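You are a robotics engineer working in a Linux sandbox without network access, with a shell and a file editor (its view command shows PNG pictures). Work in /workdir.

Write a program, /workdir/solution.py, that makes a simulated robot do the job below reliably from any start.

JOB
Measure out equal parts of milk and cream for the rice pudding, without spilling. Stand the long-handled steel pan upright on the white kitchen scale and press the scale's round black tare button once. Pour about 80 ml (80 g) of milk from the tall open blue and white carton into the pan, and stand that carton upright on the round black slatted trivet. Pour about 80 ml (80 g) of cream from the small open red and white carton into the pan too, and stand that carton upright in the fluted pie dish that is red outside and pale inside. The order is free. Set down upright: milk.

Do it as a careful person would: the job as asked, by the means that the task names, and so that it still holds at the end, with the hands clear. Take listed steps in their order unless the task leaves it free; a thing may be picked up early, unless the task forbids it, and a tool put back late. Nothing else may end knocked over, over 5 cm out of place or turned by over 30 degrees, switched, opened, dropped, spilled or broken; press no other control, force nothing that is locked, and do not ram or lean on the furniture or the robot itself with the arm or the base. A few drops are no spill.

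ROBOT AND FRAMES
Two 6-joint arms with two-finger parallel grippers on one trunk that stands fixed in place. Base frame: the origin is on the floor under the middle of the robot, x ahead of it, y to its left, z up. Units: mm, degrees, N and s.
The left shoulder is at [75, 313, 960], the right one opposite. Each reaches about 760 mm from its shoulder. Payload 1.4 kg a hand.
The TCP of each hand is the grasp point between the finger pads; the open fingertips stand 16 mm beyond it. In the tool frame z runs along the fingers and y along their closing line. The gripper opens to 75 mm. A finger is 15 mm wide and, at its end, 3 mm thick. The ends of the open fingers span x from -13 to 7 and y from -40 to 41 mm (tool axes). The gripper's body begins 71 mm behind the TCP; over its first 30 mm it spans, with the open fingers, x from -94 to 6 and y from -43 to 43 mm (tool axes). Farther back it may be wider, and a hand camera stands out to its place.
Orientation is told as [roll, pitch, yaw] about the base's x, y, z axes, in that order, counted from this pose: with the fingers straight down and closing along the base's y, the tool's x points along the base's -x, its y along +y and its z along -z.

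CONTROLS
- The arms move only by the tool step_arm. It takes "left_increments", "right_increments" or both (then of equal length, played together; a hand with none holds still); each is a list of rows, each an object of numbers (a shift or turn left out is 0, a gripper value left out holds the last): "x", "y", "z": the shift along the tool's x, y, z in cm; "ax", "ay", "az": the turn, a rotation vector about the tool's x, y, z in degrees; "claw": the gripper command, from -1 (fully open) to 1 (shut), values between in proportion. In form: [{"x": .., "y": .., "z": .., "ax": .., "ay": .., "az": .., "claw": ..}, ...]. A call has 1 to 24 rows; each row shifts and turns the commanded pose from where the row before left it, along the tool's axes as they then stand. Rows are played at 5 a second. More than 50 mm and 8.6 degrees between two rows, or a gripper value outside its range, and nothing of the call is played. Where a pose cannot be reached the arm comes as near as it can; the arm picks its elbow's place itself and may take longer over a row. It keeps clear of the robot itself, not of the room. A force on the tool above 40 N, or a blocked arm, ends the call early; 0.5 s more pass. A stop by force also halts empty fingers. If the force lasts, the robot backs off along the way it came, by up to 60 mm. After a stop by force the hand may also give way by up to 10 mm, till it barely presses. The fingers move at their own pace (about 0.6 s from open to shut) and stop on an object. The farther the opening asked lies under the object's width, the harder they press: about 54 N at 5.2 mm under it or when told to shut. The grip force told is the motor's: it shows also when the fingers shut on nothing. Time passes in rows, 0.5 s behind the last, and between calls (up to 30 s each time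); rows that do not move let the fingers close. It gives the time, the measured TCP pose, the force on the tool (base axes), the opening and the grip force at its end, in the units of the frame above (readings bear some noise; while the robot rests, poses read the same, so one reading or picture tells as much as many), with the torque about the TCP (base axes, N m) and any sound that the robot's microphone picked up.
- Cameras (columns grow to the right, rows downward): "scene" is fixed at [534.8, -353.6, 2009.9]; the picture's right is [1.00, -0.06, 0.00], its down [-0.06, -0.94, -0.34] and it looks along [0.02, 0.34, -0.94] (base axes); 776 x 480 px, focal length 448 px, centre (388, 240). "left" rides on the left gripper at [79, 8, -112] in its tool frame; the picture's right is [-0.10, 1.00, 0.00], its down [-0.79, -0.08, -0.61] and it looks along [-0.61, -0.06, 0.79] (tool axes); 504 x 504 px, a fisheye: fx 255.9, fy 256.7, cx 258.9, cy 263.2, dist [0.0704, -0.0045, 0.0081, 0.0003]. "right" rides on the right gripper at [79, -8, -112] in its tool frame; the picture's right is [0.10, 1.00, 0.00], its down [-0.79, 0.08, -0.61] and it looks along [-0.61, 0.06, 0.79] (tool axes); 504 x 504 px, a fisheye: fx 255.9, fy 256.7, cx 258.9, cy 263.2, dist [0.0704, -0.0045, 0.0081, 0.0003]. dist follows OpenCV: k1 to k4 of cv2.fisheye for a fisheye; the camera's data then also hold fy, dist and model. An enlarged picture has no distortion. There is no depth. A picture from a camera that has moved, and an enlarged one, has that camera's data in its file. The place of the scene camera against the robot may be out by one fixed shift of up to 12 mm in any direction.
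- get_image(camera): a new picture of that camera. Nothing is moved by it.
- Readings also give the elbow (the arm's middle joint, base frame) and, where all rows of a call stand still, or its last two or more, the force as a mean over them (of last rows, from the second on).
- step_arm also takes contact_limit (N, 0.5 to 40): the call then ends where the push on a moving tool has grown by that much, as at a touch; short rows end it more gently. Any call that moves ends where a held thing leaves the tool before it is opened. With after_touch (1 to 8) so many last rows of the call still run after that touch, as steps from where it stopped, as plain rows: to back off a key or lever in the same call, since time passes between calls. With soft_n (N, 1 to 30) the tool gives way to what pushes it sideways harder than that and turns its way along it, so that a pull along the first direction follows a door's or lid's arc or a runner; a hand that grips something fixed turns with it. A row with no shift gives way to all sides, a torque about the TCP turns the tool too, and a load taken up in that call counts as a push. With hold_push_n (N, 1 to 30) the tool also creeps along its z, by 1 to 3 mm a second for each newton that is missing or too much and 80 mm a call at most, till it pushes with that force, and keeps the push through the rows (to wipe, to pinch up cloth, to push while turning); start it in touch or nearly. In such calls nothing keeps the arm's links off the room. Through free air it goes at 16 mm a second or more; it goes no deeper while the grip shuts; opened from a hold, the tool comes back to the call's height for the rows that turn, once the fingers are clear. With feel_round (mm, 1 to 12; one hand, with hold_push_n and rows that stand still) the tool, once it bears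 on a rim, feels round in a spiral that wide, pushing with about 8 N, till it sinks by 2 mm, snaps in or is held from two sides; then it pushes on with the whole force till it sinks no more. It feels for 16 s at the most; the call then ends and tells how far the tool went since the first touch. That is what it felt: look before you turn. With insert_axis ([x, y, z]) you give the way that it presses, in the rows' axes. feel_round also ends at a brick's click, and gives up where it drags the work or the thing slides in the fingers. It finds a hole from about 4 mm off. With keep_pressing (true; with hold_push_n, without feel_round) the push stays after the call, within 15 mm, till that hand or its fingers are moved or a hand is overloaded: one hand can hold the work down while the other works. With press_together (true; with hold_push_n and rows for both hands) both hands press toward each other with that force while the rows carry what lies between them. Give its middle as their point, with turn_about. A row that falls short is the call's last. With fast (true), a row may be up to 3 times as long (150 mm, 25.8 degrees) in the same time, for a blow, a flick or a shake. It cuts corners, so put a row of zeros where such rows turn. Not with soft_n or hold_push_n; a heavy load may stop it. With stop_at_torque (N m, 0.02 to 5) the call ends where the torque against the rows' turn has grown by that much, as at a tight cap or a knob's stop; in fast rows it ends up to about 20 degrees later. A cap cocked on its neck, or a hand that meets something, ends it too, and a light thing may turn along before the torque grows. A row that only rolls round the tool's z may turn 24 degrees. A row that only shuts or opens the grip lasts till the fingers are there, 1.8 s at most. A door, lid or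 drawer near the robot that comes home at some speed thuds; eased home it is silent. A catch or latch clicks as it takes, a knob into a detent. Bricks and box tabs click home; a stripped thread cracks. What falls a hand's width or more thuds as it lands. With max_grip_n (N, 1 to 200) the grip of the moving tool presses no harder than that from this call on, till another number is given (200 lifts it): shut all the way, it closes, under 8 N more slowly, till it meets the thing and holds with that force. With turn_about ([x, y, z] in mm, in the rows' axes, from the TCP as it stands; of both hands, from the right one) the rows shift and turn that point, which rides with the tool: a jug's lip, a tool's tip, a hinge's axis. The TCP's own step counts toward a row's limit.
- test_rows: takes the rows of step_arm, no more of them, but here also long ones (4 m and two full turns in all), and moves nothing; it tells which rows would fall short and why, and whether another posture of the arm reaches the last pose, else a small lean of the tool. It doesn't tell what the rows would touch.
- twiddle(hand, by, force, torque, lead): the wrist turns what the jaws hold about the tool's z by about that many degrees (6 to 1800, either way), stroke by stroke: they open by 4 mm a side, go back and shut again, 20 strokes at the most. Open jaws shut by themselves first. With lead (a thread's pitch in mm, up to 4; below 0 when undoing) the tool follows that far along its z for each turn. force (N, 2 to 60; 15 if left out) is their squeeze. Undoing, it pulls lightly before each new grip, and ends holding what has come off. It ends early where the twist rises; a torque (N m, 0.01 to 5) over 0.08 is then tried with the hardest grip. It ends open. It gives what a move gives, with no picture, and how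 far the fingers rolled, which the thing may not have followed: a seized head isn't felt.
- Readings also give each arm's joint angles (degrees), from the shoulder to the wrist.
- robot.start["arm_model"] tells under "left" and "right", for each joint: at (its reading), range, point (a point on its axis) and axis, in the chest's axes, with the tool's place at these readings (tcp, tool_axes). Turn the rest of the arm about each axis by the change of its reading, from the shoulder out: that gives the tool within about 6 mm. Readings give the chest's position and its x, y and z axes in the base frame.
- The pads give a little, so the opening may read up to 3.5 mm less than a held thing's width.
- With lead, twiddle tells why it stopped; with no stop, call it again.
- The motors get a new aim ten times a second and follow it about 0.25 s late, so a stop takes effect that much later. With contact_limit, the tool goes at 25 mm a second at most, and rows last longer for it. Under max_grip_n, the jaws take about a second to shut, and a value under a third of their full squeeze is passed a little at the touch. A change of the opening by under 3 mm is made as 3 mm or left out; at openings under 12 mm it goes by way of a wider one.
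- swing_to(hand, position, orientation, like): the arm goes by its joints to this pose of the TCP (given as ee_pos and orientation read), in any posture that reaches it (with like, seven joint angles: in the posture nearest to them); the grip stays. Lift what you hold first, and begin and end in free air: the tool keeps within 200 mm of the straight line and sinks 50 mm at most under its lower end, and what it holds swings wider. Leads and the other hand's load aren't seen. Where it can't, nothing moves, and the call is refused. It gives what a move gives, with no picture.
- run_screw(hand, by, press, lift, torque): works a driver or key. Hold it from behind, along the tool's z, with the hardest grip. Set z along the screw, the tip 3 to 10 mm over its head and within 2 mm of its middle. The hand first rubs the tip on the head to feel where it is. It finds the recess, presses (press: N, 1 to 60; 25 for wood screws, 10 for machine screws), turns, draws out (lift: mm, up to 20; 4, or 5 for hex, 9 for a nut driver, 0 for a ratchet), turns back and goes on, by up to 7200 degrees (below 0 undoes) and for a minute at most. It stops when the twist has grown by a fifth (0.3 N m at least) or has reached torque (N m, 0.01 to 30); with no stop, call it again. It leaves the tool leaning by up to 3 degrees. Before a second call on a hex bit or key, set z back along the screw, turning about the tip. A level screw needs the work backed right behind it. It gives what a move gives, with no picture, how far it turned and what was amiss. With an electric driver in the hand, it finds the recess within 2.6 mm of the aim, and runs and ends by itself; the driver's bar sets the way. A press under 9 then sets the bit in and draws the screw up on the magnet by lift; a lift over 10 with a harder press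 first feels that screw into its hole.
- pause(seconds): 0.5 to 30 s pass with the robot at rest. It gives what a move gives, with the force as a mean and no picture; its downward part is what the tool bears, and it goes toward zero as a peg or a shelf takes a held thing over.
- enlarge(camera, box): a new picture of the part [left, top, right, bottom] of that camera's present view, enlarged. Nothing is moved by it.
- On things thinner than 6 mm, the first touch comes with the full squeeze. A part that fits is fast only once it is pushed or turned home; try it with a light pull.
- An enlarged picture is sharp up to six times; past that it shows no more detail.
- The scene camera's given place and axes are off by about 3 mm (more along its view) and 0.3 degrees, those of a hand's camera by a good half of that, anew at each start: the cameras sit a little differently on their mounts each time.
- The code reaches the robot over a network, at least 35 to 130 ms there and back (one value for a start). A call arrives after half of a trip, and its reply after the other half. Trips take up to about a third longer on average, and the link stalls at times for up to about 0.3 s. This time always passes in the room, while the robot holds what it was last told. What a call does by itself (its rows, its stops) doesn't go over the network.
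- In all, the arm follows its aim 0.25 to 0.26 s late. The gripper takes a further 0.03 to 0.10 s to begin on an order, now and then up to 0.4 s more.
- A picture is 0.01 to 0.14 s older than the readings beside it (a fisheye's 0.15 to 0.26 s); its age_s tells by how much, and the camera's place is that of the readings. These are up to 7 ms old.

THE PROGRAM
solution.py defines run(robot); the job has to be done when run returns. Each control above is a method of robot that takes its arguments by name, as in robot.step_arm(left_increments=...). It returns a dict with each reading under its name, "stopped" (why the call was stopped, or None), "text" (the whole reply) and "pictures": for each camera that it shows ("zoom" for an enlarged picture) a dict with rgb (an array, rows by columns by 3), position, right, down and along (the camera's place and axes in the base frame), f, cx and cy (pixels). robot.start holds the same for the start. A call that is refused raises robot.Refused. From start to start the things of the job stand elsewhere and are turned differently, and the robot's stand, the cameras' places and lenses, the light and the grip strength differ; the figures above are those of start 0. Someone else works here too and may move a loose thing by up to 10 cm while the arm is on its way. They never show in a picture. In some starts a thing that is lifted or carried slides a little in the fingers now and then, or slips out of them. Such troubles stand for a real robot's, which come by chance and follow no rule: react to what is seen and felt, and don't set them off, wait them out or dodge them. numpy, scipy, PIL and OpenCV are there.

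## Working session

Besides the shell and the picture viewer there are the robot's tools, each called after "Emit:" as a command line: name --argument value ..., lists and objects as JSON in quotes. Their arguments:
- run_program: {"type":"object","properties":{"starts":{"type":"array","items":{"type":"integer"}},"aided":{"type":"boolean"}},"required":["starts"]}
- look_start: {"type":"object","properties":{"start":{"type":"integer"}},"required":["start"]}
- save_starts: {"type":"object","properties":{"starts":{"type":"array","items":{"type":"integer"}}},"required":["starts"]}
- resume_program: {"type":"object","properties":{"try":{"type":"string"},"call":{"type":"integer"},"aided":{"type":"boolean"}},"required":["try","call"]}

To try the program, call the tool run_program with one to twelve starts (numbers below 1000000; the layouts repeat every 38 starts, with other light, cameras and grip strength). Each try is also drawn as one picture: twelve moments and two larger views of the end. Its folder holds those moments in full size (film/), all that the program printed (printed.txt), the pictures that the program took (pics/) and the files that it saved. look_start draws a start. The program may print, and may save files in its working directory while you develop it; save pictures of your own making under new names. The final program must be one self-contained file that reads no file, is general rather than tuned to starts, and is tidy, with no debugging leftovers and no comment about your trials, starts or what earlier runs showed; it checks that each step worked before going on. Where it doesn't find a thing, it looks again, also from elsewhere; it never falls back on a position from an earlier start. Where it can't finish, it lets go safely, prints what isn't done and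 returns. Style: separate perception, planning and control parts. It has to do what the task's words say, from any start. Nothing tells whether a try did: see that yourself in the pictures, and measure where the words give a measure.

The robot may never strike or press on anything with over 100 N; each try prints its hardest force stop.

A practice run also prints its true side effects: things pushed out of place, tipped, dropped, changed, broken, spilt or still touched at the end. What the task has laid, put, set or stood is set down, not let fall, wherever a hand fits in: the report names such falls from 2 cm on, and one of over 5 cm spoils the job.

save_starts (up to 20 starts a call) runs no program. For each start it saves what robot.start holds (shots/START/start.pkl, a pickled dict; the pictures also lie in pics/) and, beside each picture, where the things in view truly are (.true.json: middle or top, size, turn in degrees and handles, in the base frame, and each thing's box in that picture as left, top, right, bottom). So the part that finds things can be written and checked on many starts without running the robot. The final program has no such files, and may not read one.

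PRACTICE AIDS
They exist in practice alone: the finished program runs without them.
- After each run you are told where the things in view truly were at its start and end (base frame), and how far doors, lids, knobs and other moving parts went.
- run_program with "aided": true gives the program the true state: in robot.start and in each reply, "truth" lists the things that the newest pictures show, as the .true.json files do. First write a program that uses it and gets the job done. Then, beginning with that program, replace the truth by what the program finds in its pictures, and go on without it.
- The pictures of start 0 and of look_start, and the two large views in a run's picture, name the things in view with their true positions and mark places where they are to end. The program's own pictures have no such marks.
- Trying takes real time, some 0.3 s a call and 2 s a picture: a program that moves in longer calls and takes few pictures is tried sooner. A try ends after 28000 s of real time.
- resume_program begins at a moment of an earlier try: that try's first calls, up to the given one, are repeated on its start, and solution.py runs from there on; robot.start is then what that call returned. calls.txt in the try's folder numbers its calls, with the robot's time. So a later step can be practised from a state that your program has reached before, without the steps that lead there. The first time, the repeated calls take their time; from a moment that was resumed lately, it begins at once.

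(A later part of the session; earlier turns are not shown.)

View /workdir/v/a.png

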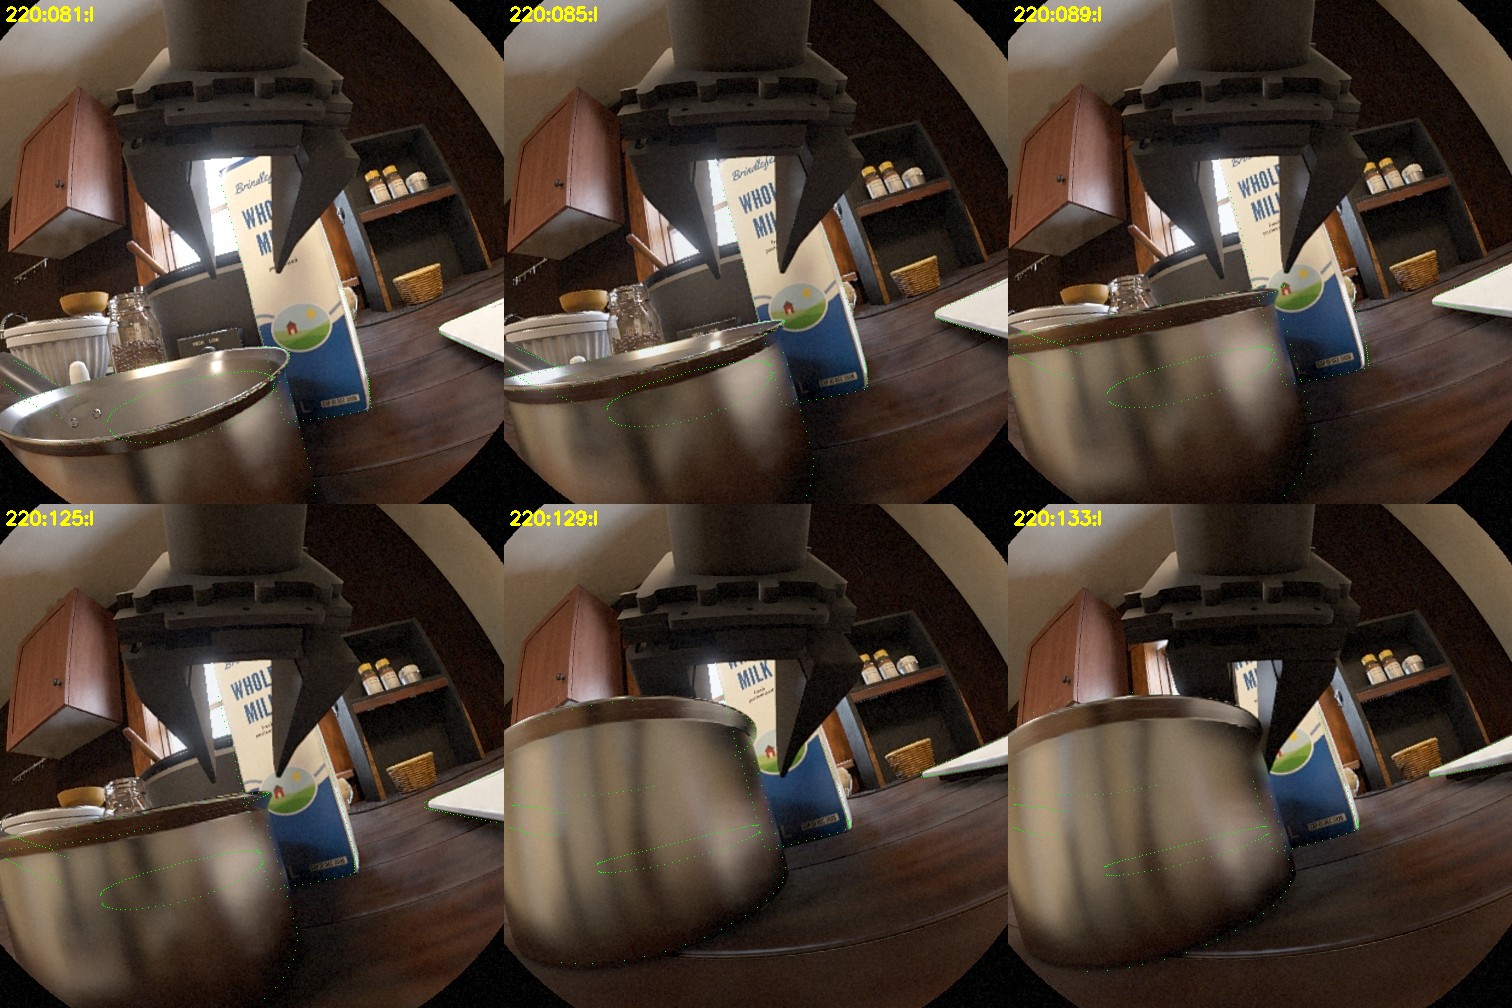

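```bash
cd /workdir; ls; wc -l src/*.py; cat src/g_job.py
```

```text
__pycache__
bed.py
build.sh
cam1.py
cam2.py
cam3.py
cam4.py
cam5.py
cam6.py
cam7.py
cam8.py
chain.py
cmdoff.py
crop.py
crop2.py
dev
devsol.py
dry.py
e1.py
e10.py
e2.py
e3.py
e4.py
e5.py
e6.py
e7.py
e8.py
e9.py
ed.py
err1.py
est.py
f1.py
f10.py
f2.py
f3.py
f4.py
f5.py
f6.py
f7.py
f8.py
f9.py
feas.py
fr.py
g1.py
g2.py
g3.py
g4.py
g5.py
g6.py
h1.py
h2.py
h3.py
h4.py
h5.py
h6.py
k0.py
lg.sh
lk.py
lk2.py
meas.py
mon.sh
mont.py
moves.py
o0.txt
o1.txt
ocr0.py
ocr1.py
ocr2.py
off.py
osc.py
p1.py
p2.py
pics
plan0.py
plan1.py
plan2.py
runs
sfm0.py
sfm1.py
sfm2.py
shape.py
shots
sim.py
sol.py
solution.py
src
src_015
src_019
src_023
src_024
src_028
src_031
start0
summ.py
t1.py
t10.py
t11.py
t12.py
t13.py
t2.py
t3.py
t4.py
t5.py
t6.py
t7.py
t7b.py
t8.py
t9.py
v
   204 src/a_geometry.py
   155 src/b_models.py
   553 src/c_perception.py
    57 src/d_display.py
   406 src/e_planning.py
   237 src/f_control.py
   444 src/g_job.py
  2056 total


# ---------------------------------------------------------------------------
# The job
# ---------------------------------------------------------------------------

PORTION, SHORTFALL, DRY_TILT = 80.0, 4.0, 48.0
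STANDS = {"pan": "scale", "milk": "trivet", "cream": "dish"}
SUPPORTS = {"scale": (PLATFORM, 36.0), "trivet": (TRIVET_TOP * UP, 42.0), "dish": (DISH_FLOOR * UP, 66.0)}
SURVEY = np.array([(0, -18, 76, 80, 0, 0), (28, -18, 76, 80, -10, -25), (30, 5, 50, 79, -25, 15), (0, 10, 36, 78, 0, 0),
                   (-30, 0, 58, 79, 25, -15), (-28, -30, 82, 78, 10, 25), (0, -27, 100, 48, 0, 0)], float)
MAX_SETBACKS, MAX_STEPS, AWKWARD = 20, 60, 35.0


def survey_joints(side, number):
    sign = -1.0 if side == "left" else 1.0
    return SURVEY[number] * (sign, 1, 1, 1, -sign, sign) + (10, 0, 0, 0, 90, 0)


class Job:
    """Does whichever step is due, and gets over setbacks by looking and planning anew."""

    def __init__(self, robot):
        self.world = World()
        self.body = Body(robot, self.world)
        self.counter, self.random = np.empty((0, 2)), np.random.default_rng(0)
        self.views, self.seen, self.checked, self.faint, self.blind_spots = [], set(), set(), set(), []
        self.tared, self.finished, self.zero, self.poured = False, False, {}, {}

    # Knowing where things are

    def room(self, side, parked=False):
        joints = {side: survey_joints(side, 0) for side in SIDES} if parked else self.body.joints()
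        return Room(self.world, side, self.counter, joints, self.body.gaps())

    def stands(self, name):
        """Whether a thing rests on its stand."""
        if name in self.world.holder or not {name, STANDS[name]} <= set(self.world.anchor):
            return False
        middle, radius = SUPPORTS[STANDS[name]]
        offset = (inverse(self.world.pose(STANDS[name])) @ self.world.pose(name))[:3, 3] - middle
        return length(offset[:2]) < radius and abs(offset[2]) < 6.0

    def note_ground(self):
        self.counter = np.vstack([self.counter, footprints(self.world)])
        self.counter = self.counter[ConvexHull(self.counter).vertices]

    def survey(self):
        """Look over the counter from several sides, to learn the arms' errors and find the things."""
        body, views = self.body, []
        raised = {side: shift(z=max(0.0, 1015.0 - arm.reading[2, 3])) @ arm.reading for side, arm in body.arms.items()}
        body.swing({side: arm_joints(side, raised[side]).clip(JOINT_MIN, JOINT_MAX) for side in SIDES})
        for side in SIDES:
            body.home(side, survey_joints(side, 0))
        for number in (*range(1, len(SURVEY)), 0):
            body.swing({side: survey_joints(side, number) for side in SIDES})
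            views += body.views()
        calibrate(self.world, views)
        if not [name for name in MODELS if detect(self.world, name, views, POOR_FIT)]:
            raise Trouble("none of the things is found")
        self.note_ground()

    def place(self, name):
        """Where the foot of a thing is."""
        return self.world.placed(name, self.views[0])[:3, 3]

    def look(self, closely=None):
        """Follow the things in new pictures, and break off the step if two looks agree that one has been moved."""
        world, body, before, earlier, suspects = self.world, self.body, self.world.copy(), self.views, []
        for _ in range(2):
            if suspects:
                world.adopt(before)
                body.wait(2.0)
            self.views = body.views()
            close_ups = [body.close_up(side, self.place(closely) + 30.0 * UP, 150.0) for side in SIDES if closely]
            self.seen, gone = observe(world, earlier, self.views + [view for view in close_ups if view])
            suspects = [name for name in suspects if name not in self.seen]
            suspects = displaced(before, world) + [name for name in gone if name not in self.faint] + suspects
            if not suspects:
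                return
        self.note_ground()
        raise Lost(suspects[0])

    def need(self, name):
        """Make sure that a thing is where it is thought to be."""
        if name not in self.seen | self.checked:
            self.body.wait(1.5)
            self.look(closely=name)
            if name not in self.seen:
                raise Lost(name)

    def find(self, name):
        """Look at a thing from several places with a free hand, and if need be all over the counter."""
        world, views = self.world, []
        self.look()
        places = [self.place(name)] if name in world.anchor else []
        for place in places + [np.array([560.0, y, COUNTER]) for y in (280.0, -280.0, 0.0)]:
            room = min((self.room(side) for side in SIDES if not self.body.load(side)),
                       key=lambda room: abs(room.facing(place)))
            lookouts = Lookouts(room, place + 30.0 * UP, (30.0, 42.0, 55.0), (25.0, 12.0))
            for tool in lookouts.rank(room.neighbour, room.neighbour)[1][:3]:
                self.body.set_gap(room.side, OPENING)
                self.travel(room.side, tool)
                views = views[-6:] + self.views
                if len(views) > 2 and name not in world.holder and detect(world, name, views):
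                    self.seen.add(name)
                    break
            if name in self.seen:
                self.checked.add(name)
                if places and length(self.place(name) - places[0]) < 10.0:
                    self.faint.add(name)
                return self.note_ground()
        raise Trouble(f"the {name} is not found standing upright")

    def weigh(self, sides=SIDES):
        """What the scale shows to the first hand that can read it, or None."""
        for side in sides:
            view = self.body.close_up(side, carry(self.world.pose("scale"), DISPLAY[None])[0], 42.0)
            grams = view and read_display(self.world, view)
            if grams is not None:
                return grams
        return None

    def watch(self, side, lookouts):
        """Take a hand to a lookout from which it reads the scale, and give the reading."""
        fresh = [tool for tool in lookouts if all(length(tool[:3, 3] - spot) > 40.0 for spot in self.blind_spots)]
        self.body.set_gap(side, OPENING)
        for tool in fresh or lookouts:
            self.travel(side, tool)
            grams = self.weigh([side])
            if grams is not None:
                return grams
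            self.blind_spots.append(tool[:3, 3])
        raise Setback("the scale's display cannot be read")

    # Moving

    def travel(self, side, goal):
        """Take a hand through free room to a pose, looking at each stop."""
        body, load = self.body, self.body.load(side)
        states = route(self.room(side), body.tool(side), goal, body.arms[side].gap, load, self.random)
        for start, end in zip(states, states[1:]):
            pieces = int(span(start, end) / 300.0) + 1
            for state in between(start, end, np.arange(1, pieces + 1) / pieces):
                body.go(side, hand_pose(*state), CARRY_SPEED if load else FREE_SPEED)
                self.look()
                if load and differ(load[1], self.world.pose(load[0]), 14.0, 12.0):
                    drop = (body.tool(side) @ (load[1] - self.world.pose(load[0])))[2, 3]
                    body.go(side, shift(z=max(drop, 0.0)) @ body.tool(side))
                    raise Setback(f"the {load[0]} has slid in the fingers")

    def park(self, side):
        if abs(self.body.arms[side].aim - survey_joints(side, 0)).max() > 3.0:
            self.travel(side, self.world.tool(side, survey_joints(side, 0)))
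        self.body.set_gap(side, OPENING)

    # Steps

    def take(self, name):
        """Grip a thing and lift it."""
        world, body, stand, pour = self.world, self.body, STANDS[name], self.to_pour(name)
        room = self.room("left" if world.pose(name)[1, 3] > 0 else "right", parked=True)
        cost, side, grip = plan_grip(room, name, stand, pour)
        if not cost < AWKWARD:
            cost, side, grip = plan_grip(room, name, None, False)
        if side is None:
            raise Trouble(f"the {name} is out of reach")
        self.park(other(side))
        way = plan_way_out(self.room(side), name, world.pose(name), inverse(grip), STANDOFF)[1]
        body.set_gap(side, opening(name))
        standoff = drawn_back(world.pose(name) @ grip, way, STANDOFF)
        self.travel(side, standoff)
        try:
            self.grasp(side, name, grip, way)
        except Setback:
            body.set_gap(side, opening(name))
            body.go(side, standoff)
            raise
        off = to_vector(inverse(world.tool(side, body.arms[side].joints)) @ world.pose(name) @ grip)
        self.lift(side, name, to_pose(off * (1, 0, 1, 0, 1, 0)) @ inverse(grip))

    def grasp(self, side, name, grip, way):
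        """Bring the open fingers round a thing, see that they have not pushed it, and shut them.

        The hand only goes forward, because a joint that turns back first takes up its play.
        """
        world, body = self.world, self.body
        self.need(name)
        for beyond in (20.0, 5.0, -8.0, -length(way)):
            pose = world.pose(name)
            body.go(side, drawn_back(pose @ grip, way, beyond))
            body.arms[side].correct()
            self.look()
            self.need(name)
        if differ(pose, world.pose(name), 9.0, 10.0):
            raise Lost(name)
        body.set_gap(side, 0.0)
        if not body.grips_squarely(side, name):
            raise Lost(name)

    def lift(self, side, name, held):
        """Lift a gripped thing, and put it back if it slips in the fingers."""
        world, body, arm = self.world, self.body, self.body.arms[side]
        pose, start, gap = world.pose(name), body.tool(side), arm.gap
        world.put(name, held, side)
        self.views = body.views()
        arm.point = carry(held, MASS_CENTRES[name])[0]
        body.bear(side, WEIGHTS[name] - 0.0098 * self.poured.get(name, 0.0))
        body.go(side, shift(z=LIFT) @ start)
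        body.trim(side, 3, weighing=True)
        self.look()
        slide = to_vector(inverse(held) @ world.pose(name))
        borne = arm.force > 0.5 * WEIGHTS[name] if name == "pan" else name in self.seen
        if not (borne and abs(arm.gap - gap) < 2.0 and length(slide[:3]) < 18.0):
            body.go(side, shift(z=min(max(-slide[2], 0.0), LIFT)) @ start, 0.5 * NEAR_SPEED)
            body.bear(side, 0.0)
            self.release(name, pose)
            raise Lost(name)

    def release(self, name, pose):
        """Let go of a held thing that rests at a pose, and draw the hand back."""
        world, body, side, held = self.world, self.body, self.world.holder[name], self.world.pose(name)
        arm = body.arms[side]
        arm.force = 0.0
        body.play(side, [arm.joints] * 2)
        world.put(name, pose)
        body.set_gap(side, opening(name))
        way = plan_way_out(self.room(side), name, body.tool(side) @ held, held, 20.0)[1]
        body.go(side, drawn_back(body.tool(side), way, 20.0))

    def leave(self, name, stand, place):
        """Set a held thing down and let go; place gives its pose by the latest pictures."""
        world, body, side = self.world, self.body, self.world.holder[name]

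        def tool(height):
            return shift(z=height) @ place() @ inverse(world.pose(name))

        self.travel(side, tool(HOVER[stand]))
        if stand in MODELS:
            self.need(stand)
        body.go(side, tool(20.0))
        body.trim(side, weighing=True)
        self.look()
        body.go(side, tool(16.0))
        body.go(side, tool(-4.0), 0.5 * NEAR_SPEED)
        body.bear(side, -0.3, 5)
        pose = world.tool(side, body.arms[side].joints) @ world.pose(name)
        gap = pose[2, 3] - place()[2, 3]
        if abs(gap) > 12.0:
            world.put(name, world.pose(name) @ shift(z=-gap), side)
            body.bear(side, WEIGHTS[name])
            body.go(side, tool(HOVER[stand]))
            raise Setback(f"the {name} does not come to rest on the {stand} where it should")
        self.release(name, upright(pose, place()[2, 3]))
        self.look()
        self.park(side)
        self.need(name)

    def tare(self):
        """Press the tare button, and see that the display goes to zero."""
        world, body = self.world, self.body
        plans = {side: plan_press(self.room(side, parked=True)) for side in SIDES}
        side = min(SIDES, key=lambda side: plans[side][0] + (side == "left"))
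        cost, press = plans[side]
        if np.isinf(cost):
            raise Trouble("the tare button is out of reach")

        def tool(height):
            return over_button(world.pose("scale"), press, height)

        self.park(other(side))
        body.set_gap(side, 0.0)
        self.travel(side, tool(80.0))
        if self.weigh([side, other(side)]) != 0:
            self.need("scale")
            for height in (35.0, 14.0):
                body.go(side, tool(height))
                body.trim(side)
                self.look()
            self.need("scale")
            body.arms[side].point = FINGERTIP
            body.go(side, tool(8.0))
            body.go(side, tool(-3.0), 0.5 * NEAR_SPEED)
            body.bear(side, -3.5, 4)
            body.bear(side, 0.0, 3)
            body.go(side, tool(14.0))
            body.go(side, tool(80.0))
            body.wait(3.0)
            self.look()
        for _ in range(3):
            grams = self.weigh([side, other(side)])
            if grams is None:
                room = self.room(side)
                grams = self.watch(side, room.display_lookouts.rank(room.neighbour, room.neighbour)[1])
            if abs(grams) <= 1:
                self.tared = True
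                return
            body.wait(2.0)
        raise Setback("the scale has not gone to zero")

    def pour(self, name, way, limit, lookouts):
        """Pour a portion from a held carton while the other hand watches the display."""
        world, body, side = self.world, self.body, self.world.holder[name]
        grams = self.watch(other(side), lookouts)
        zero, tilt = self.zero.setdefault(name, grams), 0.0

        def tool(tilts):
            return pouring(name, world.pose("pan"), way, tilts) @ inverse(world.pose(name))

        def tip(goal, speed=None):
            nonlocal tilt
            parts = eased(min(int(np.pi / 2 * abs(goal - tilt) / speed / ROW_TIME) + 2, ROWS_PER_CALL)) if speed else [1.0]
            tilts, tilt = between(tilt, goal, parts), goal
            body.follow(side, tool(tilts))

        def read(last):
            for _ in range(2):
                grams = self.weigh([other(side)])
                if grams is not None and -14.0 <= grams - zero - last <= 45.0:
                    body.arms[side].force -= 0.0098 * (grams - zero - last)
                    return grams - zero
            self.blind_spots.append(body.tool(other(side))[:3, 3])
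            raise Setback("the scale's display cannot be read")

        self.travel(side, tool(np.array(0.0)))
        self.need("pan")
        try:
            tip(DRY_TILT, 22.0)
            body.trim(side, weighing=True)
            self.look()
            body.go(side, tool(np.array(DRY_TILT)))
            grams = read(grams - zero)
            while grams < PORTION - SHORTFALL and tilt < limit:
                doser, waited = Doser(MODELS[name], PORTION, grams, body.time), 0
                while not doser.enough() and waited < 8:
                    tip(min(tilt + doser.step(tilt), limit))
                    doser.note(read(doser.grams), body.time)
                    waited += tilt >= limit and doser.rate < 0.5
                if waited < 8:
                    tip(tilt - min(doser.degrees(tilt, 6.0), 7.0), 6.0)
                body.wait(1.0)
                grams = read(doser.grams)
            self.poured[name] = grams
        finally:
            for goal, speed in ((max(tilt - 25.0, DRY_TILT), 10.0), (DRY_TILT, 20.0), (0.0, 22.0)):
                with contextlib.suppress(Setback):
                    if name in world.holder:
                        tip(min(tilt, goal), speed)
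        body.trim(side, weighing=True)
        self.look()

    def to_pour(self, name):
        return name in CARTONS and name not in self.poured

    def use(self, name):
        """Do what is due with a held thing, or else set it aside to take it better."""
        world, stand, held = self.world, STANDS[name], self.world.pose(name)
        room = self.room(world.holder[name])
        if self.to_pour(name) and self.stands("pan"):
            cost, *plan = plan_pour(room, name, held)
            if cost < AWKWARD and inverse(held)[2, 3] < MODELS[name].height - 10.0:
                return self.pour(name, *plan)
        else:
            if stand not in world.anchor:
                raise Lost(stand)
            cost, pose = plan_stand(self.room(room.side, parked=True), name, held, stand)
            if cost < AWKWARD:
                if plan_stand(room, name, held, stand)[0] > cost + 1.0 or stand == "scale":
                    self.park(other(room.side))
                return self.leave(name, stand, lambda: world.pose(stand) @ pose)
        self.park(other(room.side))
        cost, spot = plan_spot(self.room(room.side, parked=True), name, held, stand, self.to_pour(name))
        if np.isinf(cost):
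            raise Trouble(f"there is no way to go on with the {name}")
        return self.leave(name, "counter", lambda: spot)

    def step(self):
        """Do the step that is due."""
        if not len(self.counter):
            return self.survey()
        for name in self.world.holder:
            return self.use(name)
        for name, stand in STANDS.items():
            for thing in {name, stand} - set(self.world.anchor):
                raise Lost(thing)
            if self.to_pour(name) or not self.stands(name):
                return self.take(name)
            if not self.tared:
                return self.tare()
        for side in SIDES:
            self.park(side)
        self.look()
        self.finished = all(map(self.stands, STANDS))

    def work(self):
        setbacks, lost = 0, None
        for _ in range(MAX_STEPS):
            try:
                if lost:
                    self.find(lost)
                else:
                    self.step()
                    self.checked.clear()
                lost = None
            except Setback as setback:
                lost, setbacks = setback.args[0] if isinstance(setback, Lost) else lost, setbacks + 1
                if setbacks > MAX_SETBACKS:
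                    raise
            if self.finished:
                return
        raise Trouble("it takes too many steps")

    def let_go(self):
        """Stand whatever is held where it is safe, and draw the hands back."""
        for name, side in list(self.world.holder.items()):
            for _ in range(3):
                with contextlib.suppress(Trouble):
                    if name in self.world.holder:
                        spot = plan_spot(self.room(side), name, self.world.pose(name))[1]
                        if spot is not None:
                            self.leave(name, "counter", lambda: spot)
        for side in SIDES:
            with contextlib.suppress(Trouble):
                if len(self.counter) and not self.body.load(side):
                    self.park(side)

    def undone(self):
        """What is not done, in words."""
        missing = [f"the {name} is not on the {STANDS[name]}" for name in STANDS if not self.stands(name)]
        missing += [] if self.tared else ["the scale is not tared"]
        return missing + [f"{self.poured.get(name, 0):.0f} g of {name} are measured out, not {PORTION:.0f} g"
                          for name in CARTONS if abs(self.poured.get(name, 0) - PORTION) > 10.0]


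def run(robot):
    job = Job(robot)
    try:
        job.work()
    except (Trouble, robot.Refused) as trouble:
        print(f"Stopped: {'cannot see the ' if isinstance(trouble, Lost) else ''}{trouble}.")
        job.let_go()
    missing = job.undone()
    print("Not done: " + "; ".join(missing) + "." if missing else
          "Done: {milk:.0f} g of milk and {cream:.0f} g of cream are in the pan.".format(**job.poured))
```

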